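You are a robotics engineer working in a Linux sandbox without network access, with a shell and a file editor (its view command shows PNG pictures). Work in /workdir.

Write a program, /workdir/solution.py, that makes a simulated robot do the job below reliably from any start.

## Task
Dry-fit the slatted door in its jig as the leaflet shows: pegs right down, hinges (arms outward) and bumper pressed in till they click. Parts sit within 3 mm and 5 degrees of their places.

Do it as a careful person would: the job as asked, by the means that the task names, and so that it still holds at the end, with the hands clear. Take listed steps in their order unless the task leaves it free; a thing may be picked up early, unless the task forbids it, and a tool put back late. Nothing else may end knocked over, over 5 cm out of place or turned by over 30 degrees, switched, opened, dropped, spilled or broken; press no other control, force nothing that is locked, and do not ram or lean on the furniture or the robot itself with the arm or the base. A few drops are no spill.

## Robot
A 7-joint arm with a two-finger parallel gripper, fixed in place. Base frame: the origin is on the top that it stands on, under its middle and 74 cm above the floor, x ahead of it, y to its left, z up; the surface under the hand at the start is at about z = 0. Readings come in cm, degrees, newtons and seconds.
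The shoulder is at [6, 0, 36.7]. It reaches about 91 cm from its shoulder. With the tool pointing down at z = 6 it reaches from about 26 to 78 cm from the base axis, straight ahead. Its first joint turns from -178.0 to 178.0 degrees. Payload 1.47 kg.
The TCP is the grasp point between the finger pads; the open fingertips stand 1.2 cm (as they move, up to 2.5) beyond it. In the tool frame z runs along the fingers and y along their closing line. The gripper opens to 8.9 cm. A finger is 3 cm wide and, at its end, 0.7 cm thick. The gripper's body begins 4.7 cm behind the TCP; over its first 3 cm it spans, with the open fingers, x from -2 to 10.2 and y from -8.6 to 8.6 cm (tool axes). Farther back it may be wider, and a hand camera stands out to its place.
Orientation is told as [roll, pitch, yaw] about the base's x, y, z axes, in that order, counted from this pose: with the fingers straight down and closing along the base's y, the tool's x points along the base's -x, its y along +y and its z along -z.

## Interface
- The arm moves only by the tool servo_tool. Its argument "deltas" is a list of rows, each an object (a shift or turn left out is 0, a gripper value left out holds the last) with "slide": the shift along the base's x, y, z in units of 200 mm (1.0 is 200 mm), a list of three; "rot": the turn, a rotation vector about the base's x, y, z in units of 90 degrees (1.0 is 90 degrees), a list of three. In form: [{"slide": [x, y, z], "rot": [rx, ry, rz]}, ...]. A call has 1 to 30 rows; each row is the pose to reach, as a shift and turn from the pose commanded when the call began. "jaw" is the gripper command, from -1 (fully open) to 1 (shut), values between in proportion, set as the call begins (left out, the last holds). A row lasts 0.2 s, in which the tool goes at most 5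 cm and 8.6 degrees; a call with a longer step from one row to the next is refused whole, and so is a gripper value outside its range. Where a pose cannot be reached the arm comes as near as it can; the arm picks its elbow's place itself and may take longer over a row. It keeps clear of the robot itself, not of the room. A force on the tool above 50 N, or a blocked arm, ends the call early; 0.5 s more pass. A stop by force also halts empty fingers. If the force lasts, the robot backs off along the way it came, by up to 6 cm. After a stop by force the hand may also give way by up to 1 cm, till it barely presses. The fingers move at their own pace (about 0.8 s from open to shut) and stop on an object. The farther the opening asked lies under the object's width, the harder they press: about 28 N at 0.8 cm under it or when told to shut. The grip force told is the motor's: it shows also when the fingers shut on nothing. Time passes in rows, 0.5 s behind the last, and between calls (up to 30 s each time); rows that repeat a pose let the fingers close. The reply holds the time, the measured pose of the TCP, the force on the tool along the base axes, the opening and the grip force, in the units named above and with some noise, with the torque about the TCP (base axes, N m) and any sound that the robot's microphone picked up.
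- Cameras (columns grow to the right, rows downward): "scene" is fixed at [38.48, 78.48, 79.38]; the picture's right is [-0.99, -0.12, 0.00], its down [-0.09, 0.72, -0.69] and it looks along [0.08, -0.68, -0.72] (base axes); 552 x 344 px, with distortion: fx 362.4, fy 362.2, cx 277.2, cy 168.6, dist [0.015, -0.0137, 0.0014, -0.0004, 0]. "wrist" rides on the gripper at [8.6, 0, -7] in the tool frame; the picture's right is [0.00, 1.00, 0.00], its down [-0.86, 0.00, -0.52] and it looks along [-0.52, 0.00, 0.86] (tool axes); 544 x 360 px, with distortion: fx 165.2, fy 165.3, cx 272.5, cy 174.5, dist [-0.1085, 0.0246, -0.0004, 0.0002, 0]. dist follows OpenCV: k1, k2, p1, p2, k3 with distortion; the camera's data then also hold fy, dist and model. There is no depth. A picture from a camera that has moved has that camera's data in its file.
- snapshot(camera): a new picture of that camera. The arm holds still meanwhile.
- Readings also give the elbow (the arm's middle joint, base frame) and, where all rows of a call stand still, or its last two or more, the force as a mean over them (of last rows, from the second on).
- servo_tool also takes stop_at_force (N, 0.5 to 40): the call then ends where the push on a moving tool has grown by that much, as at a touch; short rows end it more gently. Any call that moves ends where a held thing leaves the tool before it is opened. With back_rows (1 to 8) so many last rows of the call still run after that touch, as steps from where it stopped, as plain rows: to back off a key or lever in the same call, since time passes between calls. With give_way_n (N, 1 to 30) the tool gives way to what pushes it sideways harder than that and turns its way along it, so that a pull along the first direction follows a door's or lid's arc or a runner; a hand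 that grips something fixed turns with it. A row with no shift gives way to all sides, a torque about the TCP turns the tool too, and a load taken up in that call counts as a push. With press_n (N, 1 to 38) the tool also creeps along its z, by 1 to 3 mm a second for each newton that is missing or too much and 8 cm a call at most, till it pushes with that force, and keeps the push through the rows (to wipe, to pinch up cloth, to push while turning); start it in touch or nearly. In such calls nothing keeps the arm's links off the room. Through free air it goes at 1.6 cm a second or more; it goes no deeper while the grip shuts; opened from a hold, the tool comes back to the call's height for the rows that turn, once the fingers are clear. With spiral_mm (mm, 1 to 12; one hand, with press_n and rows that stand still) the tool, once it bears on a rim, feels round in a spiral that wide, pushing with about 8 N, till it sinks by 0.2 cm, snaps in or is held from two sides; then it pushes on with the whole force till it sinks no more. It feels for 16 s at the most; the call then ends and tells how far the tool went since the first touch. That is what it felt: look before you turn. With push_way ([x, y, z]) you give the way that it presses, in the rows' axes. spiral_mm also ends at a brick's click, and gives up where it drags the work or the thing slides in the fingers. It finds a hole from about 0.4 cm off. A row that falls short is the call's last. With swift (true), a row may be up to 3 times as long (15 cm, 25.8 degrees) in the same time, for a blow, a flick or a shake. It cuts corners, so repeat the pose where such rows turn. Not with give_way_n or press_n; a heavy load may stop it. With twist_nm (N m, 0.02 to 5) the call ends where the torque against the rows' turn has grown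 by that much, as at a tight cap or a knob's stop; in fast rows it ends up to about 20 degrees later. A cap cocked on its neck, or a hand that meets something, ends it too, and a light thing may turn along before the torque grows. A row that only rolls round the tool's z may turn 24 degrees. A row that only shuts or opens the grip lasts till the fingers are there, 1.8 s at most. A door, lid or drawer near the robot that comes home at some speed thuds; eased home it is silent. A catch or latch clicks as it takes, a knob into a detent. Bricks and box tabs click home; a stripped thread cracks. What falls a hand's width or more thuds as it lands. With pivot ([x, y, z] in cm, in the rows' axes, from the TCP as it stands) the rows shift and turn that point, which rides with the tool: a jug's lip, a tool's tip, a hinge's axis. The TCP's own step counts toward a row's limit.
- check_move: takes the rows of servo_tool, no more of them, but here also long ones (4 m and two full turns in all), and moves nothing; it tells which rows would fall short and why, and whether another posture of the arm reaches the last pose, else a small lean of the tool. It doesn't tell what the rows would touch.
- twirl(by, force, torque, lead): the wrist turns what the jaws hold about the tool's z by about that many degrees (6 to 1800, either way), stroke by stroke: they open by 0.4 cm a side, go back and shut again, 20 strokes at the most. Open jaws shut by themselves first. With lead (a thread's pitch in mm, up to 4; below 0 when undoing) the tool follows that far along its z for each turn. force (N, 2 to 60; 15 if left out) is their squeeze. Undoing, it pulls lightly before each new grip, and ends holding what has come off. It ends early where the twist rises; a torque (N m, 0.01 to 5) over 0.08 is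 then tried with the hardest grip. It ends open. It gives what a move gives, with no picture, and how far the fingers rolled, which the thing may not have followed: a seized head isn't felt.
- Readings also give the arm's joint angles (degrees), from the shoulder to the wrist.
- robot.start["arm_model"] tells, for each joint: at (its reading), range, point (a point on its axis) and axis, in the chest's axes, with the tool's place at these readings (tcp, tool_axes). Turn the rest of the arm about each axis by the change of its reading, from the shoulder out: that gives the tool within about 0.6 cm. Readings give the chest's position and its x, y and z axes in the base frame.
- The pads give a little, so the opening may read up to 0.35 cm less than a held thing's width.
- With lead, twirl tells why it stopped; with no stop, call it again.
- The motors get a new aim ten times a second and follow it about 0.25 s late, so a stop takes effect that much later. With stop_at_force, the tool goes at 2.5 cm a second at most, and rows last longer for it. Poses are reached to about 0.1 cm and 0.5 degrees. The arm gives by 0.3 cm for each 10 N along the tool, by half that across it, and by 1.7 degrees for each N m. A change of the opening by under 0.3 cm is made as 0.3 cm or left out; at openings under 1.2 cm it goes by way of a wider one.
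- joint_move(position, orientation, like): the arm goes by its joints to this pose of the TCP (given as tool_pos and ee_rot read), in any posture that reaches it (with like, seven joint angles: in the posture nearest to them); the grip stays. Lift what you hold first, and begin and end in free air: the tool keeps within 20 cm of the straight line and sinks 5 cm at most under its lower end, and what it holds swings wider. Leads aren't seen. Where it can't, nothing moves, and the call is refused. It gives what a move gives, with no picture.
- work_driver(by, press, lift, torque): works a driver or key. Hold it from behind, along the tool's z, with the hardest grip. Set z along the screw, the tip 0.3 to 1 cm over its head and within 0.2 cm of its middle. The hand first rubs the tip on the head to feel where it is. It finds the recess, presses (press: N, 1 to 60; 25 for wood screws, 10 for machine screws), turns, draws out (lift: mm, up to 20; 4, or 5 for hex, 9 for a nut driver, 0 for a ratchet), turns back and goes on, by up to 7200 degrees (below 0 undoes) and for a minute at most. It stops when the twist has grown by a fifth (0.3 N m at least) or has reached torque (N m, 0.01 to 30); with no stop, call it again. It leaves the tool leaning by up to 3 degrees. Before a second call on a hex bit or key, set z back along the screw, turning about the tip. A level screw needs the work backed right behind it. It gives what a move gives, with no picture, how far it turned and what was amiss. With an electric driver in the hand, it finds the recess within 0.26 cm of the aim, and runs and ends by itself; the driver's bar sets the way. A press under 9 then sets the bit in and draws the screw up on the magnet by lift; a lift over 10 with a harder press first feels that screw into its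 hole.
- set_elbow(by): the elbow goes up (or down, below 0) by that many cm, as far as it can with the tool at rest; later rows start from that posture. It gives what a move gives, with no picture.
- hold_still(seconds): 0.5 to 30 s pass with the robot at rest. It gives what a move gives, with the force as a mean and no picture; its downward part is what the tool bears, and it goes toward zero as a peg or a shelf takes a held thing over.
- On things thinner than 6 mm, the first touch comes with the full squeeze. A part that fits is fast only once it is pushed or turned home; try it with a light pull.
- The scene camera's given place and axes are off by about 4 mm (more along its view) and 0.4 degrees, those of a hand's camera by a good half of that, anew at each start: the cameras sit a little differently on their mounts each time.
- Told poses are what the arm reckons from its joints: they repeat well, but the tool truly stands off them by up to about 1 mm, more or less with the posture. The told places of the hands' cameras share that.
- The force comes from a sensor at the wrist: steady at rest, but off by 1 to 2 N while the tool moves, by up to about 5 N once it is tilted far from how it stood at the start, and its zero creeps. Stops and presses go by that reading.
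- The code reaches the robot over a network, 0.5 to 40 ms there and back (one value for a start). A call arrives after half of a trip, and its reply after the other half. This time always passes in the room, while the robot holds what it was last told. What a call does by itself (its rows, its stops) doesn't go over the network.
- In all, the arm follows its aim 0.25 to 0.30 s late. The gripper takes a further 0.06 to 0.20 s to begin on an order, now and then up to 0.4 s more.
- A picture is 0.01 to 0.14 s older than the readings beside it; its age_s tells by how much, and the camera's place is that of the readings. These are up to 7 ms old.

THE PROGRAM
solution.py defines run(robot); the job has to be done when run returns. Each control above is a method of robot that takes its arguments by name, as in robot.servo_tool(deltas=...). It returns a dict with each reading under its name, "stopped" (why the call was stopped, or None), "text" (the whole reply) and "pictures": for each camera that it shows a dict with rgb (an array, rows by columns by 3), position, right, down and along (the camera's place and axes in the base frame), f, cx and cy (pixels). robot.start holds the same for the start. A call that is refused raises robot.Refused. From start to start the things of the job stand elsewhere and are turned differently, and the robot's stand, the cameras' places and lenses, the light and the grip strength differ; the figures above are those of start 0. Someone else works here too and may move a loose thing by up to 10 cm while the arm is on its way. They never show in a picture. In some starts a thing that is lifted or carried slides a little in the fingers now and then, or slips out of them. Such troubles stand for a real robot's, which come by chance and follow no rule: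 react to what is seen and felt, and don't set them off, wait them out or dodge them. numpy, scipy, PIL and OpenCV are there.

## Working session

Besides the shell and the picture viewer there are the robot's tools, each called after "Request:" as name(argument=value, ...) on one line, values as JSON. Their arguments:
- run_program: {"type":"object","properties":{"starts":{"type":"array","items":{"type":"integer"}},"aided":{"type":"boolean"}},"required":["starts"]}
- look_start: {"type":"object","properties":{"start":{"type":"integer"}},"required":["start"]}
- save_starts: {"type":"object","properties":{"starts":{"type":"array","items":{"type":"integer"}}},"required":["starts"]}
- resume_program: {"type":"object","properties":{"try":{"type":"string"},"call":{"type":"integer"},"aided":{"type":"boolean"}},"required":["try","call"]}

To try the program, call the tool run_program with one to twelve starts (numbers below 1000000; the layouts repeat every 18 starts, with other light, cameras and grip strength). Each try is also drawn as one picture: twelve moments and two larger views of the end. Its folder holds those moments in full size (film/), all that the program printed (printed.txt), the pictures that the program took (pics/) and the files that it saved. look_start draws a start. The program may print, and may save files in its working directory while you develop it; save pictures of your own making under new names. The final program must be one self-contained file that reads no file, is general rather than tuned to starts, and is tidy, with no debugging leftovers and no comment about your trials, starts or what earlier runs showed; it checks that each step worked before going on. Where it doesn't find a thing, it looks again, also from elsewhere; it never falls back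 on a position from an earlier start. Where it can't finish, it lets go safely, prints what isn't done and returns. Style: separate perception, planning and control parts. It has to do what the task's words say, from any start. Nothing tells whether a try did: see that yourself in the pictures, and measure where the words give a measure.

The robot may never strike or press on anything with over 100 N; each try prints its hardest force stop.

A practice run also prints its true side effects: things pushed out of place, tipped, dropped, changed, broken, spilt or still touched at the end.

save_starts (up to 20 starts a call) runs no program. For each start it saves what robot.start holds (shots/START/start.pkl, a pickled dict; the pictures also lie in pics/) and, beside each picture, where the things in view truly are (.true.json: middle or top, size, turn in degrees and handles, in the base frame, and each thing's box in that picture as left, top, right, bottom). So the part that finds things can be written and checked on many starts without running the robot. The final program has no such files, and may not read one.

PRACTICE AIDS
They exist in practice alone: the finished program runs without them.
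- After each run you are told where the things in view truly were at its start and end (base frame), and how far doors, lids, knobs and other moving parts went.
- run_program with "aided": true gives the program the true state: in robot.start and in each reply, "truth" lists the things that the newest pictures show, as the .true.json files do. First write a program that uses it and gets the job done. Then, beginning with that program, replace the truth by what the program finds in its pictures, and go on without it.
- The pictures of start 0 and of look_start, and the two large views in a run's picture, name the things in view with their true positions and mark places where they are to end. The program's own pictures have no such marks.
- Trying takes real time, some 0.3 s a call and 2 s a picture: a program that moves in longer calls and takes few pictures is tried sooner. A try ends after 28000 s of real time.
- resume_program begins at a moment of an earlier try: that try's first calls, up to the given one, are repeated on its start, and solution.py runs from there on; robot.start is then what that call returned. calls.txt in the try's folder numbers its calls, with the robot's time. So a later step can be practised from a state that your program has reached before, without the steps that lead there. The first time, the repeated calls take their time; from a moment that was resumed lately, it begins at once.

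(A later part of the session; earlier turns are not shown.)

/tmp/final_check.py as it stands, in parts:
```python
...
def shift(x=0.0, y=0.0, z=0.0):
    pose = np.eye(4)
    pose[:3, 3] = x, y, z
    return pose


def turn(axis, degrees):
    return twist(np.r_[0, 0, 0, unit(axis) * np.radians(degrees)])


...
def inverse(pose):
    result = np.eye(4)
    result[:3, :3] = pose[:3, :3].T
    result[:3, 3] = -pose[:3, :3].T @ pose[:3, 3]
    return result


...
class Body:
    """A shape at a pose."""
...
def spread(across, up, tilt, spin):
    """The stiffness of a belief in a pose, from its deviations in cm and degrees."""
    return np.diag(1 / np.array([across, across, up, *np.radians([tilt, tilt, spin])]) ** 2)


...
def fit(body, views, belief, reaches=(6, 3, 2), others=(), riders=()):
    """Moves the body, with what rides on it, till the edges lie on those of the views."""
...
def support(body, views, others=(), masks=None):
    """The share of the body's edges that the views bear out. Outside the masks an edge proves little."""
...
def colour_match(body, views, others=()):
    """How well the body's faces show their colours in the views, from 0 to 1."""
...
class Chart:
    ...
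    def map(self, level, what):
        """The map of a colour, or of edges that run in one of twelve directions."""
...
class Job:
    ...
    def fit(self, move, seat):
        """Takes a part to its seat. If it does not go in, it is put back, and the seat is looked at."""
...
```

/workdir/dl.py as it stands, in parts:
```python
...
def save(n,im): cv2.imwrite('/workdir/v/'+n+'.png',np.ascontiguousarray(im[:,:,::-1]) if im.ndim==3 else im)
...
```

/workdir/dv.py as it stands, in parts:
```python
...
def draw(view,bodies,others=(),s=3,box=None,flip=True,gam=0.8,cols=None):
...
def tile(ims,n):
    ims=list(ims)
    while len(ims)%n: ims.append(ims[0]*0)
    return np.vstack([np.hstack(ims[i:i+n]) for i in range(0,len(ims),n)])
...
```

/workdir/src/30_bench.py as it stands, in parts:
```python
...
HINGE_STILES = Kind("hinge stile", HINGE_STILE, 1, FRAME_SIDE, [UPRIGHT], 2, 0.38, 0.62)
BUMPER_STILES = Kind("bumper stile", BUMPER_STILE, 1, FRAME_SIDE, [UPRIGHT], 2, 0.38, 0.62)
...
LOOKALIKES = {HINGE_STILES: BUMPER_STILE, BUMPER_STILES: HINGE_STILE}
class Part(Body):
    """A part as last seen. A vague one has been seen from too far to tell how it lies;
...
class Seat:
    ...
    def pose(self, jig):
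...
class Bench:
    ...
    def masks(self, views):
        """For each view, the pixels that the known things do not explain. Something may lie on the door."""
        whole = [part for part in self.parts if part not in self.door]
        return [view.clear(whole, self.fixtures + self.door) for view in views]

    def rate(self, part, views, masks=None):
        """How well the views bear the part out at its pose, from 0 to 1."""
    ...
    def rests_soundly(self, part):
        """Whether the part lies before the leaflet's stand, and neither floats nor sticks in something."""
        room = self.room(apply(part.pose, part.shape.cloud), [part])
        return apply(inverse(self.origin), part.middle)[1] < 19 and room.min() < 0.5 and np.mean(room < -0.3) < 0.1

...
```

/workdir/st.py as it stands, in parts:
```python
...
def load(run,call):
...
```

```bash
cd /workdir; for s in 2000 2002 2003 2004 2005 2007 2008; do echo "== $s"; grep -v -e '^[0-9]*    ' -e 'jig seen' -e 'jig in' runs/051_start$s/log.txt | sed -n '/MOVE\|DROP/,$p' | cut -c1-190 | head -12; done
```

```text
== 2000
54 DROP 0 hinge stile [-17.93 -0.29 7.88 | -0.0 -0.0 0.2]
56 SETBACK dropped on purpose
66 inspect hinge stile 0.22(-14.8,6.8,2.5 T13) 0.17(-14.9,3.0,3.6 T19) 0.15(-14.9,-1.2,3.1 T16)
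78 stock hinge stile 0.10(-14.5,-4.9,2.2 T13) 0.00(-14.4,1.4,2.3 T6) 0.00(-14.9,-1.7,2.6 T10) 0.00(-14.0,-9.2,2.1 T3)
84 inspect hinge stile 0.16(-9.8,-9.5,2.8 T8) 0.15(-9.6,-5.7,3.5 T6) 0.14(-14.1,1.7,4.0 T12)
93 stock hinge stile 0.15(-9.3,-9.5,2.8 T8) 0.13(-8.8,7.1,3.1 T1) 0.12(-9.1,-6.4,3.2 T5) 0.00(-9.8,4.0,2.9 T5) 0.00(-9.2,-2.8,2.9 T7) 0.00(4.6,-13.8,2.8 T2) 0.00(9.2,0.1,2.7 T2) 0.00(-0.4,-1
99 inspect hinge stile 0.12(-13.3,-5.1,5.1 T37) 0.12(-9.0,-8.7,3.0 T10) 0.12(-8.9,-7.8,4.4 T32)
105 inspect hinge stile 0.18(-1.9,14.0,5.3 T35) 0.16(-7.5,11.2,4.0 T20) 0.14(-6.9,11.8,3.4 T11)
111 inspect hinge stile 0.13(-9.1,-8.1,3.2 T2) 0.13(-10.0,-8.2,3.4 T10) 0.11(-9.2,-11.3,2.5 T2)
129 stock hinge stile 0.11(13.9,-6.0,3.4 T1) 0.09(13.9,-10.4,3.4 T1) 0.08(26.1,-10.1,3.4 T1) 0.00(14.0,-0.7,3.4 T1) 0.00(30.9,-11.2,3.2 T1) 0.00(17.6,-12.5,3.4 T2)
136 inspect hinge stile 0.11(12.3,-1.1,3.2 T6) 0.11(10.9,-7.3,3.2 T5) 0.11(11.3,-2.9,4.3 T21)
148 stock hinge stile 0.10(-18.2,4.8,2.4 T0) 0.00(-14.9,-0.4,2.5 T15) 0.00(-17.7,-4.8,2.2 T4)
== 2002
52 DROP 0 hinge stile [-17.97 -0.25 7.93 | 0.1 0.0 -0.1]
54 SETBACK dropped on purpose
64 inspect hinge stile 0.21(-14.8,6.2,2.9 T15) 0.18(-15.0,-2.9,3.2 T9) 0.13(-14.5,-8.1,4.0 T20)
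76 stock hinge stile 0.00(-14.2,-9.5,2.2 T1) 0.00(-14.4,-4.7,2.5 T4) 0.00(-14.8,2.4,2.2 T9) 0.00(-14.6,-16.8,2.3 T5)
85 stock hinge stile 0.10(-1.5,-13.8,3.5 T7) 0.10(-8.4,-9.0,3.2 T2) 0.09(9.4,-6.4,3.8 T1) 0.00(-9.2,-4.5,2.8 T5) 0.00(9.2,5.6,2.8 T4) 0.00(9.2,-3.4,3.0 T2) 0.00(9.8,-10.7,3.4 T2) 0.00(-9.4,3
91 inspect hinge stile 0.11(-8.8,-10.3,4.5 T34) 0.10(1.5,-14.3,4.7 T23) 0.09(2.7,-14.7,3.5 T8)
97 inspect hinge stile 0.13(-14.0,-8.6,3.6 T6) 0.12(-14.0,-4.4,4.1 T18) 0.12(-9.8,-8.8,2.9 T3)
115 stock hinge stile 0.07(13.9,-2.5,3.3 T2) 0.07(23.6,-9.2,3.6 T1) 0.06(25.4,-11.8,3.3 T2) 0.06(17.1,1.4,3.4 T1) 0.05(26.1,-5.7,3.4 T3) 0.05(29.7,-4.9,2.1 T1) 0.00(33.4,-11.7,3.5 T5) 0.00(2
128 stock hinge stile 0.11(-15.0,-10.5,2.6 T6) 0.09(-17.9,-7.4,2.1 T0) 0.00(-14.9,-7.0,2.5 T7) 0.00(-14.8,-3.5,2.5 T9) 0.00(-16.8,8.2,2.4 T6) 0.00(-17.7,-10.6,2.1 T4)
134 inspect hinge stile 0.16(-9.9,-6.4,3.0 T10) 0.14(-9.9,-5.8,4.1 T9) 0.14(-9.9,-9.3,3.7 T1)
143 stock hinge stile 0.12(-9.2,-9.0,2.7 T6) 0.11(-9.1,7.8,2.9 T5) 0.11(9.1,-11.1,3.0 T2) 0.06(2.9,-13.2,2.9 T1) 0.00(-9.2,0.3,2.6 T4) 0.00(-9.1,-4.6,2.8 T4) 0.00(-9.0,4.3,3.0 T3) 0.00(9.1,5
150 inspect hinge stile 0.16(-14.8,7.3,1.9 T17) 0.15(-9.8,7.8,3.8 T19) 0.14(-13.9,4.2,3.5 T3)
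== 2003
55 DROP 0 hinge stile [-13.68 0.44 7.96 | -0.1 0.1 -0.3]
57 SETBACK dropped on purpose
67 inspect hinge stile 0.15(-9.9,-3.0,3.1 T2) 0.12(-6.3,-13.4,5.0 T39) 0.11(-9.9,-6.0,3.3 T10)
79 stock hinge stile 0.00(-18.0,-4.9,2.3 T1) 0.00(-16.9,-9.2,2.2 T1) 0.00(-17.9,-0.1,2.2 T2) 0.00(-16.8,4.7,2.2 T2)
88 stock hinge stile 0.11(-12.3,7.7,2.9 T3) 0.10(-8.1,-9.2,3.0 T4) 0.10(-9.2,9.9,2.8 T3) 0.10(-12.3,-8.0,3.4 T4) 0.09(-12.5,4.0,3.0 T3) 0.00(-9.4,1.7,4.0 T3) 0.00(-9.4,-2.8,3.8 T1) 0.00(-9.6
94 inspect hinge stile 0.15(-14.9,7.3,4.9 T41) 0.13(-13.9,9.8,2.9 T14) 0.12(-11.6,1.9,3.5 T21)
100 inspect hinge stile 0.13(-14.6,-9.0,2.2 T22) 0.12(-12.1,-8.1,2.6 T11) 0.11(-13.7,-5.8,2.3 T43)
106 inspect hinge stile 0.12(-10.2,-9.7,3.6 T17) 0.12(-15.1,-2.4,4.3 T37) 0.11(-9.9,-9.7,3.4 T2)
112 inspect hinge stile 0.16(-14.6,6.6,1.8 T41) 0.12(-10.3,2.0,3.1 T4) 0.11(-12.2,6.4,3.3 T1)
132 stock hinge stile 0.10(24.5,-9.4,3.4 T3) 0.00(31.3,-10.0,3.6 T1) 0.00(28.7,-12.5,3.5 T1) 0.00(24.1,-4.8,3.5 T1) 0.00(35.1,-11.8,3.3 T1) 0.00(27.7,-9.7,3.4 T1)
138 inspect hinge stile 0.13(21.2,-8.8,2.5 T6) 0.13(26.5,-12.2,3.3 T3) 0.11(30.3,-11.3,4.6 T20)
151 stock hinge stile 0.18(-18.1,-0.6,2.0 T5) 0.12(-15.4,2.9,2.1 T1) 0.00(-16.7,-8.5,2.0 T1) 0.00(-17.9,7.7,1.9 T3) 0.00(-18.0,4.6,2.0 T3)
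== 2004
55 DROP 0 hinge stile [-13.75 -0.09 5.42 | 0.2 -0.1 -0.1]
57 SETBACK dropped on purpose
67 inspect hinge stile 0.14(-14.3,-8.1,4.0 T4) 0.13(-3.6,-13.4,5.1 T40) 0.11(-14.1,-4.3,4.2 T29)
79 stock hinge stile 0.00(-14.2,-13.9,2.1 T4) 0.00(-17.8,4.9,2.0 T4)
88 stock hinge stile 0.13(-9.9,3.7,2.9 T2) 0.12(-8.9,10.3,2.9 T3) 0.12(9.3,-3.5,2.8 T3) 0.00(9.2,-8.3,2.7 T3) 0.00(-9.6,0.3,2.8 T10) 0.00(9.2,-11.6,2.8 T3) 0.00(-9.2,-4.5,3.0 T4)
94 inspect hinge stile 0.16(-9.3,7.1,3.0 T5) 0.12(-11.3,5.3,4.4 T13) 0.12(-9.3,3.2,3.2 T0)
100 inspect hinge stile 0.16(-10.2,10.4,4.3 T24) 0.16(-9.2,11.0,3.6 T5) 0.13(-12.0,6.6,3.3 T1)
106 inspect hinge stile 0.10(9.7,-8.9,2.8 T17) 0.09(12.1,-1.0,2.9 T19) 0.09(10.0,-10.4,3.0 T4)
125 stock hinge stile 0.08(27.6,-11.9,3.4 T1) 0.07(21.5,-12.0,3.4 T0) 0.00(33.3,-11.8,3.6 T3) 0.00(14.2,-5.8,3.4 T2) 0.00(24.7,-4.3,3.3 T2) 0.00(13.9,-1.6,3.4 T2)
137 stock hinge stile 0.16(-17.6,-0.4,2.0 T2) 0.16(-14.8,-13.3,2.1 T5) 0.00(-17.6,5.0,2.1 T1)
143 inspect hinge stile 0.16(-11.0,-5.8,3.3 T6) 0.14(-10.1,-2.9,2.9 T2) 0.12(-14.0,-2.3,3.1 T5)
149 inspect hinge stile 0.15(-15.7,-7.3,4.0 T54) 0.12(-14.1,-8.2,3.6 T5) 0.12(-13.5,-12.3,3.7 T5)
== 2005
54 DROP 0 hinge stile [-17.22 0.67 6.43 | -0.1 0.1 -1.5]
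56 SETBACK dropped on purpose
67 inspect hinge stile 0.31(-16.3,0.7,1.7 T33) 0.19(-16.4,-4.0,2.2 T30) 0.15(-14.9,1.4,3.1 T1)
79 stock hinge stile 0.00(-16.7,-10.2,1.9 T1) 0.00(-14.3,1.0,2.4 T3) 0.00(-16.5,3.0,2.1 T2) 0.00(-18.8,-14.0,2.1 T2)
88 stock hinge stile 0.11(-9.6,-0.4,2.7 T6) 0.10(1.8,-13.1,2.7 T5) 0.09(9.3,-0.6,2.8 T1) 0.08(-12.2,5.6,3.2 T3) 0.00(-9.0,8.2,3.0 T1) 0.00(9.4,3.1,2.7 T2) 0.00(-9.3,-4.5,2.9 T7) 0.00(9.4,-7.
94 inspect hinge stile 0.52(-16.3,0.7,2.5 T49) 0.15(-13.8,1.3,3.3 T57) 0.11(-9.2,-4.7,3.2 T1)
94 SETBACK the hinge stile cannot be reached
94 SETBACK the hinge stile cannot be reached
94 SETBACK the hinge stile cannot be reached
103 review [0.7] [0.03 0.01 -0.00 | 0.0 0.0 0.0] 0.04
133 stock hinge stile 0.20(-21.5,-7.3,2.1 T2) 0.16(-36.8,0.6,2.1 T1) 0.00(-21.0,1.1,2.1 T0) 0.00(-20.7,5.3,2.3 T7) 0.00(-20.9,-3.0,2.4 T9) 0.00(-44.3,3.8,2.0 T5)
133 stock bumper stile 0.64(-21.0,1.1,2.1 T0) 0.29(-20.7,5.3,2.3 T7) 0.26(-20.9,-3.0,2.4 T9) 0.18(-44.3,3.8,2.0 T5) 0.16(-20.5,-7.0,2.0 T2) 0.00(-36.7,0.7,2.1 T4)
== 2007
53 DROP 0 hinge stile [-14.39 -0.07 5.46 | 0.1 -0.2 -0.3]
55 SETBACK dropped on purpose
65 inspect hinge stile 0.21(-14.8,-7.2,4.1 T10) 0.19(-14.1,1.7,2.7 T13) 0.18(-14.3,6.5,2.9 T30)
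77 stock hinge stile 0.14(-14.4,-9.7,2.3 T1) 0.08(-21.8,-19.5,2.2 T2) 0.00(-14.9,-0.1,2.4 T12) 0.00(-26.5,-19.8,2.2 T1)
83 inspect hinge stile 0.16(-9.9,-8.8,2.9 T4) 0.14(-14.0,-4.3,3.5 T40) 0.13(-10.2,-5.3,3.3 T4)
92 stock hinge stile 0.12(3.2,-13.7,3.2 T1) 0.11(9.6,9.3,3.2 T2) 0.10(-4.7,-13.7,3.0 T1) 0.00(-9.0,0.2,3.5 T6) 0.00(-9.2,-5.7,2.8 T5) 0.00(-9.0,7.9,2.9 T4) 0.00(-9.1,4.4,2.7 T4) 0.00(9.5,2.5
98 inspect hinge stile 0.15(3.9,-13.4,5.1 T36) 0.12(2.0,-13.2,2.7 T2) 0.12(10.3,-5.9,3.0 T4)
104 inspect hinge stile 0.15(7.8,11.6,2.9 T1) 0.13(6.5,14.6,5.1 T39) 0.12(2.0,15.0,3.9 T20)
110 inspect hinge stile 0.14(-9.8,-6.0,3.4 T29) 0.13(-10.1,-8.9,2.9 T5) 0.13(-0.2,-14.9,4.1 T18)
128 stock hinge stile 0.00(30.7,-11.7,3.5 T4) 0.00(35.1,-11.8,3.6 T6) 0.00(39.2,-11.7,3.4 T1) 0.00(20.5,-11.7,3.5 T1)
140 stock hinge stile 0.08(-21.8,-19.9,2.1 T1) 0.00(-14.9,-0.1,2.5 T15) 0.00(-14.4,-9.6,2.4 T1) 0.00(-14.4,-18.5,2.0 T2) 0.00(-24.7,-20.2,2.1 T1)
149 stock hinge stile 0.11(9.1,-11.0,3.3 T2) 0.03(-9.2,9.1,2.8 T1) 0.00(-9.2,0.2,2.8 T5) 0.00(-9.1,-4.5,2.8 T4) 0.00(-0.7,-13.7,3.4 T5) 0.00(-8.9,-8.6,3.2 T1)
== 2008
52 DROP 0 hinge stile [-14.06 -0.10 6.41 | 0.1 -0.0 -0.2]
54 SETBACK dropped on purpose
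64 inspect hinge stile 0.18(-14.3,-5.6,2.6 T34) 0.15(-13.9,-4.3,2.9 T43) 0.14(-10.0,-5.0,4.2 T14)
76 stock hinge stile 0.10(-14.7,-16.7,2.4 T3) 0.00(-17.7,4.5,2.2 T2)
82 inspect hinge stile 0.15(-13.9,-9.0,2.0 T42) 0.13(-13.2,-10.0,3.6 T1) 0.12(-14.0,-13.6,2.0 T41)
91 stock hinge stile 0.09(-8.2,-8.8,3.0 T2) 0.09(9.2,-0.9,3.2 T1) 0.07(5.3,-12.8,3.6 T1) 0.00(-9.2,-0.9,3.4 T3) 0.00(9.5,3.8,3.1 T2) 0.00(-1.4,-13.8,2.8 T2) 0.00(-8.8,5.8,3.7 T2) 0.00(-9.3,-
108 elbow [  32.   24.   15.  127.  -12.   30. -139.] [  47.   23.    0.  128.    0.   30. -148.] 61.49 61.704619446764404
110 stock hinge stile 0.08(25.4,-11.7,3.4 T8) 0.07(14.1,0.7,3.5 T1) 0.07(27.2,-5.5,2.1 T5) 0.00(14.1,-4.2,3.6 T2) 0.00(28.2,-10.6,3.3 T1) 0.00(14.1,-8.8,3.4 T1)
123 stock hinge stile 0.14(-14.3,-7.6,2.2 T4) 0.13(-14.2,-14.3,2.1 T4) 0.10(-18.1,5.5,2.2 T1) 0.00(-14.8,-0.0,2.3 T6) 0.00(-14.1,4.5,2.0 T2)
129 inspect hinge stile 0.18(-13.7,0.1,4.7 T42) 0.17(-13.8,-3.3,3.5 T43) 0.16(-10.0,-6.1,4.2 T16)
136 inspect hinge stile 0.25(-15.0,-0.1,2.8 T11) 0.15(-14.7,7.9,4.2 T29) 0.14(-11.9,0.2,3.8 T3)
142 inspect hinge stile 0.15(-13.7,-6.4,2.0 T43) 0.15(-14.6,-10.9,4.3 T42) 0.14(-10.1,-10.6,4.0 T2)
```

```bash
cd /workdir; for s in 2001 2006; do echo "== $s"; grep -e DROP -e SETBACK -e DONE -e inspect -e MOVE -e TURN -e drag -e gripped -e 'home?' runs/051_start$s/log.txt | cut -c1-170 | head -60; done
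```

```text
== 2001
50 gripped 4.99 of 5.00 [-0.25  0.05  0.37] off 0.04 0.15
52 DROP 0 hinge stile [-13.87 0.20 7.95 | -0.1 -0.2 -0.4]
54 SETBACK dropped on purpose
65 inspect hinge stile 0.55(-15.2,0.3,2.3 T44) 0.19(-14.6,-3.6,3.6 T21) 0.18(-14.6,4.5,3.5 T38)
73 gripped 2.08 of 2.07 [-0.35 -0.15  0.29] off 0.08 0.25
77 DROP 0 hinge stile [-9.47 0.06 17.47 | -0.1 -0.0 0.0]
79 SETBACK dropped on purpose
89 inspect hinge stile 0.66(-7.0,-0.0,3.5 T11) 0.00(-9.5,-0.0,2.9 T0) 0.00(-7.3,-4.1,3.6 T7)
89 MOVE hinge stile 0.65 [-7.43 -0.01 5.69 | 169.5 -0.1 89.8]
95 gripped 4.99 of 5.00 [-0.35 -0.18  0.5 ] off 0.08 0.30
110   home? hinge stile 0.77 True [-0.01 -0.04 0.01 | -0.0 0.0 0.0] 0.05
114 DONE 0 hinge stile 232.6
121 gripped 4.99 of 5.00 [-0.25  0.08  0.43] off 0.05 0.19
123 DROP 1 bumper stile [-16.10 0.62 7.90 | 0.0 0.0 178.8]
125 SETBACK dropped on purpose
135 inspect bumper stile 0.63(-16.9,0.7,1.7 T22) 0.33(-16.8,4.9,1.7 T17) 0.33(-17.0,-3.4,1.6 T20)
142 gripped 2.08 of 2.07 [-0.2  -0.77  0.34] off 0.07 0.19
144 DROP 1 bumper stile [9.44 -0.04 10.02 | -0.1 -0.1 179.7]
146 SETBACK dropped on purpose
156 inspect bumper stile 0.64(8.5,0.0,3.4 T3) 0.34(8.4,-4.1,3.3 T2) 0.31(8.7,4.2,3.3 T3)
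156 MOVE bumper stile 0.64 [8.53 0.02 5.69 | 180.0 -0.0 -92.1]
162 gripped 5.05 of 5.00 [-0.05 -0.26  0.51] off 0.05 0.26
177   home? bumper stile 0.79 True [-0.04 0.02 -0.00 | 0.0 0.0 -0.1] 0.07
181 DONE 1 bumper stile 354.7
187 gripped 4.50 of 4.50 [-0.38 -0.06  0.58] off 0.05 0.15
190 DROP 2 rail [-36.53 3.16 5.77 | -0.1 0.1 88.6]
192 SETBACK dropped on purpose
202 inspect rail 0.84(-37.0,3.2,2.0 T1) 0.72(-48.1,4.2,1.7 T14) 0.35(-37.1,-1.5,2.1 T1)
202 MOVE rail 0.76 [-37.05 3.16 4.40 | -180.0 0.0 -90.9]
208 gripped 4.50 of 4.50 [-0.28  0.09  0.48] off 0.02 0.27
235   home? rail 0.74 True [0.06 0.02 -0.01 | 0.0 -0.0 -0.4] 0.13
239 DONE 2 rail 463.8
273 TURN rail 2.59 [-48.42 4.19 3.58 | -164.7 -50.2 -119.1] [-36.13 -1.34 4.59 | 179.9 -55.1 -106.5]
279 SETBACK the rail is not as it was seen
288 inspect rail 0.75(-48.1,4.2,1.8 T14) 0.18(-46.2,-7.6,1.1 T1) 0.17(-46.7,-4.9,1.0 T1)
293 dragged [65.65 -16.76 5.69 | 179.9 -15.4 -18.5] [79.42 -24.66 5.23 | 179.9 -14.9 -18.4] [ 2.3 -1.4  5. ] None
301 inspect rail 0.76(-34.4,8.2,2.0 T0) 0.28(-35.1,5.3,2.1 T0) 0.25(-36.0,1.2,2.1 T0)
307 gripped 4.50 of 4.50 [ 0.08 -0.27  0.67] off 0.07 0.38
309 DROP 3 rail [-23.66 1.37 8.17 | 0.0 -0.1 52.9]
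311 SETBACK dropped on purpose
321 inspect rail 0.75(-23.0,1.2,2.0 T1) 0.32(-21.4,3.8,2.0 T1) 0.29(-24.6,-1.3,2.1 T3)
321 MOVE rail 0.71 [-23.03 1.22 4.40 | 180.0 0.0 -121.6]
327 gripped 4.50 of 4.50 [ 0.24 -0.34  0.46] off 0.06 0.18
343   home? rail 0.83 True [0.02 -0.02 -0.01 | -0.0 -0.0 -0.0] 0.03
347 DONE 3 rail 637.6
354 gripped 2.01 of 2.00 [ 0.25 -0.42  0.27] off 0.07 0.36
356 DROP 8 slat [6.32 -3.34 8.16 | -0.2 0.0 151.6]
358 SETBACK dropped on purpose
368 inspect slat 0.53(6.1,-3.3,4.2 T9) 0.28(1.4,-0.6,3.5 T6) 0.27(7.5,-4.1,4.3 T10)
368 MOVE slat 0.70 [5.76 -3.43 6.75 | -173.8 -6.2 -29.4]
372 SETBACK the slat is not as it was seen
379 inspect slat 0.53(6.2,-3.3,4.2 T11) 0.27(1.3,-0.6,3.9 T11) 0.19(11.0,-6.0,5.3 T58)
379 MOVE slat 0.91 [3.60 -2.21 6.05 | -171.8 -7.0 -29.4]
383 SETBACK the slat is not as it was seen
390 inspect slat 0.53(6.2,-3.3,4.1 T8) 0.25(0.9,-0.4,3.0 T2) 0.20(8.5,-5.6,3.5 T92)
390 MOVE slat 0.95 [8.02 -4.56 6.96 | -175.3 -6.0 -28.5]
396 gripped 2.05 of 2.00 [-0.01 -0.58  0.2 ] off 0.05 0.43
412   home? slat 0.63 False [-0.01 0.09 0.01 | 0.0 -1.3 -179.7] 0.22
417   home? slat 0.63 True [-0.16 0.14 0.00 | 0.0 0.0 180.0] 0.21
421 DONE 8 slat 793.1
== 2006
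51 gripped 5.01 of 5.00 [-0.08  0.1   0.04] off 0.03 0.22
53 DROP 0 hinge stile [-16.00 0.39 5.41 | 0.1 -0.1 0.1]
55 SETBACK dropped on purpose
66 inspect hinge stile 0.17(-15.0,2.0,2.1 T1) 0.15(-9.9,-7.9,3.7 T3) 0.15(-15.1,-0.4,4.3 T41)
84 inspect hinge stile 0.19(-15.2,0.6,3.1 T33) 0.15(-10.6,-1.4,3.7 T7) 0.13(-10.1,8.1,4.0 T11)
90 inspect hinge stile 0.59(-16.2,0.4,3.5 T13) 0.13(-15.0,-4.6,2.6 T5) 0.12(-15.3,-7.4,3.2 T13)
96 gripped 5.01 of 5.00 [-0.38  0.07 -0.67] off 0.06 0.21
98 DROP 0 hinge stile [-11.57 0.24 6.46 | 0.0 3.7 -0.2]
100 SETBACK dropped on purpose
110 inspect hinge stile 0.62(-11.2,-0.0,3.4 T10) 0.00(-9.4,0.0,2.9 T0) 0.00(-11.2,4.2,3.5 T9)
110 MOVE hinge stile 0.65 [-10.87 -0.05 5.63 | 170.4 0.0 -90.3]
116 gripped 5.01 of 5.00 [-0.39  0.1  -0.37] off 0.03 0.10
131   home? hinge stile 0.79 True [-0.03 0.02 0.01 | 0.0 -0.0 -0.1] 0.05
135 DONE 0 hinge stile 299.4
141 gripped 5.01 of 5.00 [-0.2   0.23 -0.15] off 0.08 0.09
144 DROP 1 bumper stile [-16.05 1.03 6.44 | -0.0 0.1 -179.4]
146 SETBACK dropped on purpose
156 inspect bumper stile 0.66(-16.3,1.0,2.8 T18) 0.23(-16.6,5.1,2.2 T3) 0.20(-16.7,9.4,2.3 T7)
163 gripped 5.01 of 5.00 [-0.27  0.08 -0.08] off 0.07 0.23
166 DROP 1 bumper stile [-14.18 0.94 7.17 | -0.2 16.7 -179.1]
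168 SETBACK dropped on purpose
178 inspect bumper stile 0.42(-18.5,1.0,2.9 T7) 0.32(-18.7,-0.9,1.5 T17) 0.25(-18.9,5.5,1.9 T17)
178 MOVE bumper stile 0.64 [-18.23 1.02 5.09 | 173.4 -0.5 -87.5]
184 gripped 4.97 of 5.00 [-0.66  0.52  0.16] off 0.03 0.35
211   home? bumper stile 0.24 False [0.00 0.00 0.00 | 0.0 0.0 0.0] 0.00
215   home? bumper stile 0.20 False [0.00 0.00 0.00 | 0.0 0.0 0.0] 0.00
215 SETBACK the bumper stile is not as it was seen
222 inspect bumper stile 0.26(9.5,-1.1,3.3 T6) 0.26(9.5,0.1,2.9 T0) 0.26(9.5,-0.9,3.1 T2)
250 inspect bumper stile 0.25(9.6,0.1,2.9 T0) 0.25(9.6,-0.6,3.8 T25) 0.20(9.5,-8.1,3.0 T1)
256 inspect bumper stile 0.19(9.5,-7.5,3.4 T6) 0.19(9.5,-5.6,3.1 T5) 0.18(9.4,-3.5,3.2 T14)
262 inspect bumper stile 0.17(-4.6,-13.6,3.6 T15) 0.17(-4.7,-13.5,4.5 T14) 0.15(-9.2,-13.6,3.6 T16)
268 inspect bumper stile 0.21(9.6,4.1,4.1 T18) 0.19(9.4,0.1,3.2 T2) 0.18(9.5,5.2,3.2 T1)
294 inspect bumper stile 0.37(9.5,-0.5,3.9 T1) 0.26(9.4,1.0,2.9 T15) 0.25(9.4,0.6,2.9 T15)
300 inspect bumper stile 0.31(9.6,-0.4,3.7 T9) 0.27(9.6,-0.0,2.9 T0) 0.25(9.6,4.0,3.0 T0)
306 inspect bumper stile 0.29(9.4,-0.6,3.3 T11) 0.29(9.4,-1.0,3.2 T10) 0.22(9.4,-7.3,3.3 T11)
312 inspect bumper stile 0.28(9.5,-0.9,3.3 T7) 0.26(9.6,-1.1,3.1 T0) 0.22(9.6,3.8,3.1 T0)
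341 inspect bumper stile 0.17(-9.8,-6.2,3.0 T9) 0.16(-10.0,-6.3,3.3 T1) 0.15(-12.2,-7.7,4.6 T2)
356 inspect bumper stile 0.18(9.7,-7.1,3.7 T14) 0.17(9.6,-10.3,3.4 T10) 0.15(9.5,-10.4,3.1 T4)
362 inspect bumper stile 0.28(9.5,-0.6,3.1 T5) 0.28(9.5,-0.7,3.3 T5) 0.24(9.5,-1.5,3.0 T6)
368 inspect bumper stile 0.35(9.5,-0.3,3.1 T2) 0.35(9.5,-0.3,3.1 T2) 0.33(9.5,0.1,2.9 T0)
374 inspect bumper stile 0.38(9.5,-0.5,3.8 T2) 0.36(9.5,-0.5,3.2 T3) 0.33(9.5,-0.0,2.9 T0)
374 MOVE bumper stile 0.64 [9.46 -0.52 6.08 | -177.8 -0.2 -90.3]
378 SETBACK the bumper stile is not as it was seen
439 inspect bumper stile 0.14(-9.8,-11.4,4.6 T7) 0.11(-7.8,-16.1,4.8 T34) 0.11(-10.6,-10.5,6.1 T40)
445 inspect bumper stile 0.16(-9.7,-8.5,2.9 T11) 0.15(-9.8,-6.3,4.2 T4) 0.14(-9.8,-12.6,4.2 T1)
460 inspect bumper stile 0.18(-9.4,7.7,4.0 T9) 0.17(-9.2,2.9,4.6 T9) 0.16(-9.2,5.0,4.0 T13)
466 inspect bumper stile 0.17(-9.7,-0.1,4.0 T7) 0.17(-9.5,4.2,3.4 T5) 0.13(-9.7,6.8,6.2 T42)
472 inspect bumper stile 0.14(-10.3,0.5,4.8 T14) 0.13(-10.4,0.4,5.0 T1) 0.12(-9.3,2.1,3.1 T3)
478 inspect bumper stile 0.36(9.5,-0.5,3.9 T1) 0.31(9.5,0.1,3.0 T2) 0.22(9.5,0.0,2.9 T0)
504 inspect bumper stile 0.37(9.5,-0.5,3.8 T7) 0.37(9.5,-0.5,3.8 T7) 0.21(9.5,3.9,3.0 T1)
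510 inspect bumper stile 0.31(9.4,-0.6,3.7 T26) 0.29(9.6,-0.6,3.4 T3) 0.20(9.6,-0.0,2.9 T0)
510 SETBACK no bumper stile is to be seen
528 inspect bumper stile 0.12(-9.7,-10.6,2.8 T11) 0.12(-10.7,-11.5,6.4 T33) 0.12(-6.9,-14.4,3.1 T11)
534 inspect bumper stile 0.14(-9.7,-4.2,4.1 T13) 0.14(-9.7,-12.5,3.7 T12) 0.13(-11.4,-10.9,4.2 T45)
550 inspect bumper stile 0.18(-9.5,-4.1,4.0 T7) 0.16(-9.4,4.2,4.3 T8) 0.13(-9.3,6.7,4.4 T28)
556 inspect bumper stile 0.33(9.5,-0.5,3.9 T0) 0.26(9.5,-0.1,3.2 T7) 0.25(9.5,0.0,2.9 T0)
562 inspect bumper stile 0.20(9.5,-2.4,2.9 T4) 0.18(9.6,-6.9,3.3 T7) 0.17(9.6,-10.9,3.3 T7)
568 inspect bumper stile 0.34(9.5,-0.5,3.8 T4) 0.19(9.5,5.6,3.9 T9) 0.18(9.5,5.7,3.9 T10)
596 inspect bumper stile 0.28(9.5,-0.5,3.2 T3) 0.26(9.5,-0.5,3.8 T28) 0.22(9.5,4.2,3.2 T3)
603 inspect bumper stile 0.31(9.4,-0.6,3.8 T21) 0.25(9.5,-0.0,2.9 T0) 0.24(9.6,-2.0,3.0 T1)
```

```bash
cd /workdir; cat > t113.py <<'E'
from cov import *
from multiprocessing import Pool
C=[(2000,66),(2002,64),(2003,67),(2004,67),(2005,67),(2007,65),(2008,64),(2006,66),(2006,178)]
def one(c):
    b,V,F=load('051_start%d'%c[0],c[1]); K=HINGE_STILES if c[1]<100 else BUMPER_STILES
    R=[]
    for roll in range(-180,180,20):
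      for x in (-17.5,-16.5,-15.5,-14.5):
       for z in (2.4,3.2):
        p=Part(K,b.jig.pose@shift(x,.2,z)@turn(Z,0 if c[1]<100 else 180)@turn(Y,roll))
        fit(p,V,spread(1,1,20,20),(6,4,3,2),b.bodies); p.score=support(p,V,b.bodies); R.append(p)
    R.sort(key=lambda p:-p.score); p=R[0]; L=inverse(b.jig.pose)@p.pose
    print(c,'%.2f rate %.2f'%(p.score,b.rate(p,V,b.masks(V))),L[:3,3].round(2),'roll %.0f'%np.degrees(np.arctan2(-L[2,0],L[2,2])),b.rests_soundly(p),'col %.2f'%colour_match(p,V,b.bodies),'other %.2f'%support(Body(LOOKALIKES[K],p.pose),V,b.bodies),flush=True)
    return np.hstack([cv2.resize(draw(v,[p],b.bodies,s=2),None,fx=.42,fy=.42,interpolation=cv2.INTER_AREA) for v in V])
with Pool(5) as P: save('a',tile(P.map(one,C),2))
E
nproc; OMP_NUM_THREADS=1 timeout 400 python3 t113.py
```

```text
2
(2002, 64) 0.71 rate 0.56 [-14.9   -0.31   2.54] roll 137 True col 0.95 other 0.71
(2003, 67) 0.60 rate 0.32 [-16.42   0.35   2.96] roll -127 True col 0.94 other 0.60
(2004, 67) 0.80 rate 0.63 [-15.75  -0.16   2.55] roll -91 True col 0.86 other 0.79
(2000, 66) 0.72 rate 0.56 [-14.91  -0.24   2.6 ] roll 135 True col 0.89 other 0.72
(2005, 67) 0.73 rate 0.62 [-16.32   0.71   2.43] roll 49 True col 0.94 other 0.60
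(2007, 65) 0.72 rate 0.58 [-14.84  -0.07   2.55] roll -46 True col 0.94 other 0.66
(2008, 64) 0.74 rate 0.61 [-14.84  -0.05   2.6 ] roll -54 True col 0.94 other 0.68
(2006, 66) 0.81 rate 0.55 [-16.17   0.41   3.51] roll 13 True col 0.90 other 0.67
(2006, 178) 0.45 rate 0.36 [-18.29   0.26   2.48] roll -177 True col 0.84 other 0.45
```

View /workdir/v/a.png

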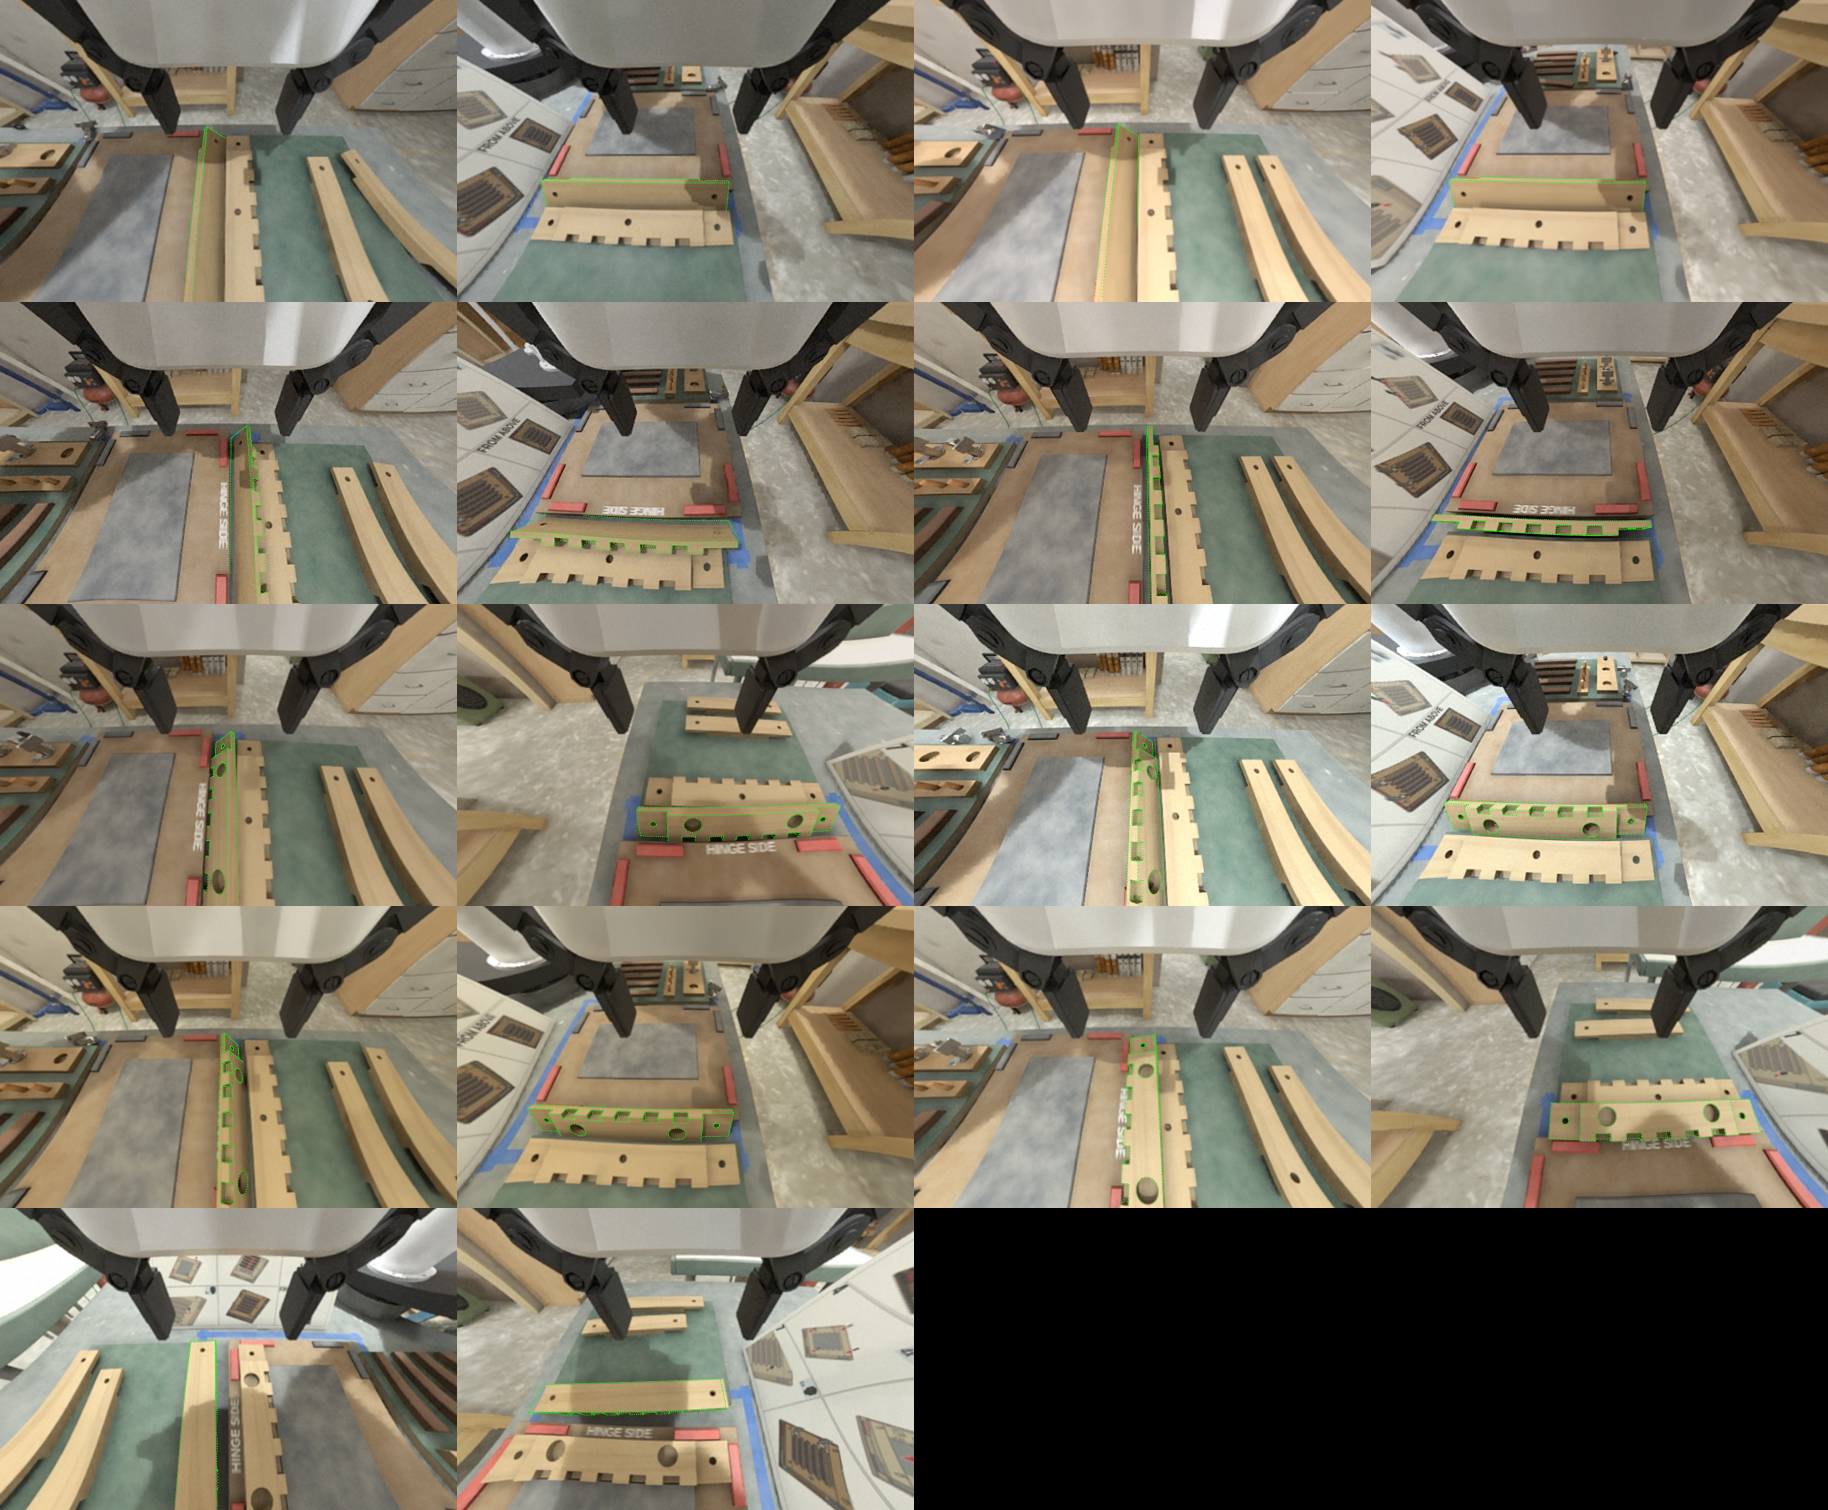

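```bash
cd /workdir; cat src/40_kin.py; for f in runs/0[34]*/log.txt; do n=$(grep -c 'is to be seen' $f); [ $n -gt 0 ] && echo $f $n $(head -c 20 $(dirname $f)/printed.txt); done
```

```text
# ======================================================================================
# Planning: what the arm can reach, and with how much room
# ======================================================================================

FINGERS_DOWN = turn(Y, 180)


def tool_pose(place, facing, pitch=0.0):
    """The tool at a place, its camera looking toward a heading, its fingers swung that way by pitch."""
    return shift(*place) @ turn(Z, facing) @ turn(Y, -pitch) @ FINGERS_DOWN


def backed(tool, distance):
    return tool @ shift(z=-distance)


class Kinematics:
    """The arm's joints, from the model that the robot gives at the start."""

    def __init__(self, start):
        model = start["arm_model"]
        chest = frame(start["chest axes"][0], start["chest axes"][2], start["chest position"])
        self.zero, self.limits = np.array(model["at"]), np.array(model["range"])
        self.points = apply(chest, model["point"])
        self.axes = unit(np.array(model["axis"]) @ chest[:3, :3].T)
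        self.tool = chest @ frame(model["tool_axes"][0], model["tool_axes"][2], model["tcp"])
        self.shoulder = self.points[1]

    def outward(self, point):
        """The level way from the shoulder to a point."""
        return (point - self.shoulder) * (1, 1, 0)

    def chain(self, joints):
        """The tool's pose, and each joint's place and axis."""
        rotation, offset = np.eye(3), np.zeros(3)
        points, axes = np.zeros((7, 3)), np.zeros((7, 3))
        for k, angle in enumerate(np.radians(joints - self.zero)):
            points[k], axes[k] = rotation @ self.points[k] + offset, rotation @ self.axes[k]
            rotation = rotation @ cv2.Rodrigues(self.axes[k] * angle)[0]
            offset = points[k] - rotation @ self.points[k]
        pose = shift(*offset)
        pose[:3, :3] = rotation
        return pose @ self.tool, points, axes

    def solve(self, pose, seed):
        """The joints near the seed that reach the pose with the elbow's swing held, or None."""
        joints = np.array(seed, float)
        for _ in range(60):
            tool, points, axes = self.chain(joints)
            error = np.r_[pose[:3, 3] - tool[:3, 3], 20 * cv2.Rodrigues(pose[:3, :3] @ tool[:3, :3].T)[0].ravel()]
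            if np.abs(error).max() < 0.02:
                return joints
            rates = np.r_[np.cross(axes, tool[:3, 3] - points).T, 20 * axes.T]
            rates[:, 2] = 0
            step = np.degrees(rates.T @ np.linalg.solve(rates @ rates.T + 0.3 * np.eye(6), error))
            joints += step / max(1, np.abs(step).max() / 20)
            joints[3] = max(joints[3], 24)
        return None

    def slack(self, joints):
        """By how many degrees the joints stay inside their ranges."""
        margins = np.minimum(joints - self.limits[:, 0], self.limits[:, 1] - joints)
        return min((margins - (0, 0, 0, 0, 10, 0, 10)).min() - 2, joints[3] - 32)

    def _to_wrist(self, pose):
        return pose[:3, 3] - 24.7 * pose[:3, 2] - self.shoulder

    def spans(self, pose):
        """Whether the arm is long enough for the pose."""
        return np.linalg.norm(self._to_wrist(pose)) < 72.6

    def posture(self, pose):
        """The joints that reach the pose with the elbow up and the wrist twisted least, or None."""
        if not self.spans(pose):
            return None
        bearing = heading(self._to_wrist(pose))
        spin = wrap(bearing - heading(pose[:3, 1]) - 90)
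        for wrist in (0, 70, -70):
            joints = self.solve(pose, (bearing, 25, 0, 115, wrist, 40, spin - wrist))
            if joints is not None:
                joints[4:] = wrap(joints[4:])
                if self.slack(joints) > 0 and abs(joints[4]) < 135:
                    return joints
        return None

    def route(self, joints, start, goal, goal_joints):
        """Tool poses along the straight line from start to goal, turning as the joints best allow."""
        count = int(max(np.abs(goal_joints - joints).max() / 5, gap(start, goal)[0] / 2.5, 1))
        shares = np.arange(1, count + 1) / count
        rough = [self.chain(joints + share * (goal_joints - joints))[0] for share in np.r_[0, shares]]
        swept = sum(np.degrees(difference(b, a)[5]) for a, b in zip(rough, rough[1:]))
        whole = goal[:3, :3] @ start[:3, :3].T
        spin = np.degrees(np.arctan2(whole[1, 0] - whole[0, 1], whole[0, 0] + whole[1, 1]))
        spin += 360 * np.round((swept - spin) / 360)
        rest = difference(turn(Z, -spin) @ goal, start)[3:]
        nearest = min(26, *(np.linalg.norm(self.outward(end[:3, 3])) for end in (start, goal)))
        poses = []
        for share in shares:
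            pose = turn(Z, share * spin) @ twist(np.r_[0, 0, 0, share * rest]) @ start
            pose[:3, 3] = start[:3, 3] + share * (goal[:3, 3] - start[:3, 3])
            out = self.outward(pose[:3, 3])
            pose[:3, 3] += unit(out) * max(0, nearest - np.linalg.norm(out))
            poses.append(pose)
        return poses


runs/030_start121/log.txt 8 oo many setbacks')
runs/035_start130/log.txt 6 Done: the door is dr
runs/036_start129/log.txt 1 Done: the door is dr
runs/038_start157/log.txt 13 Stopped, since a peg
```

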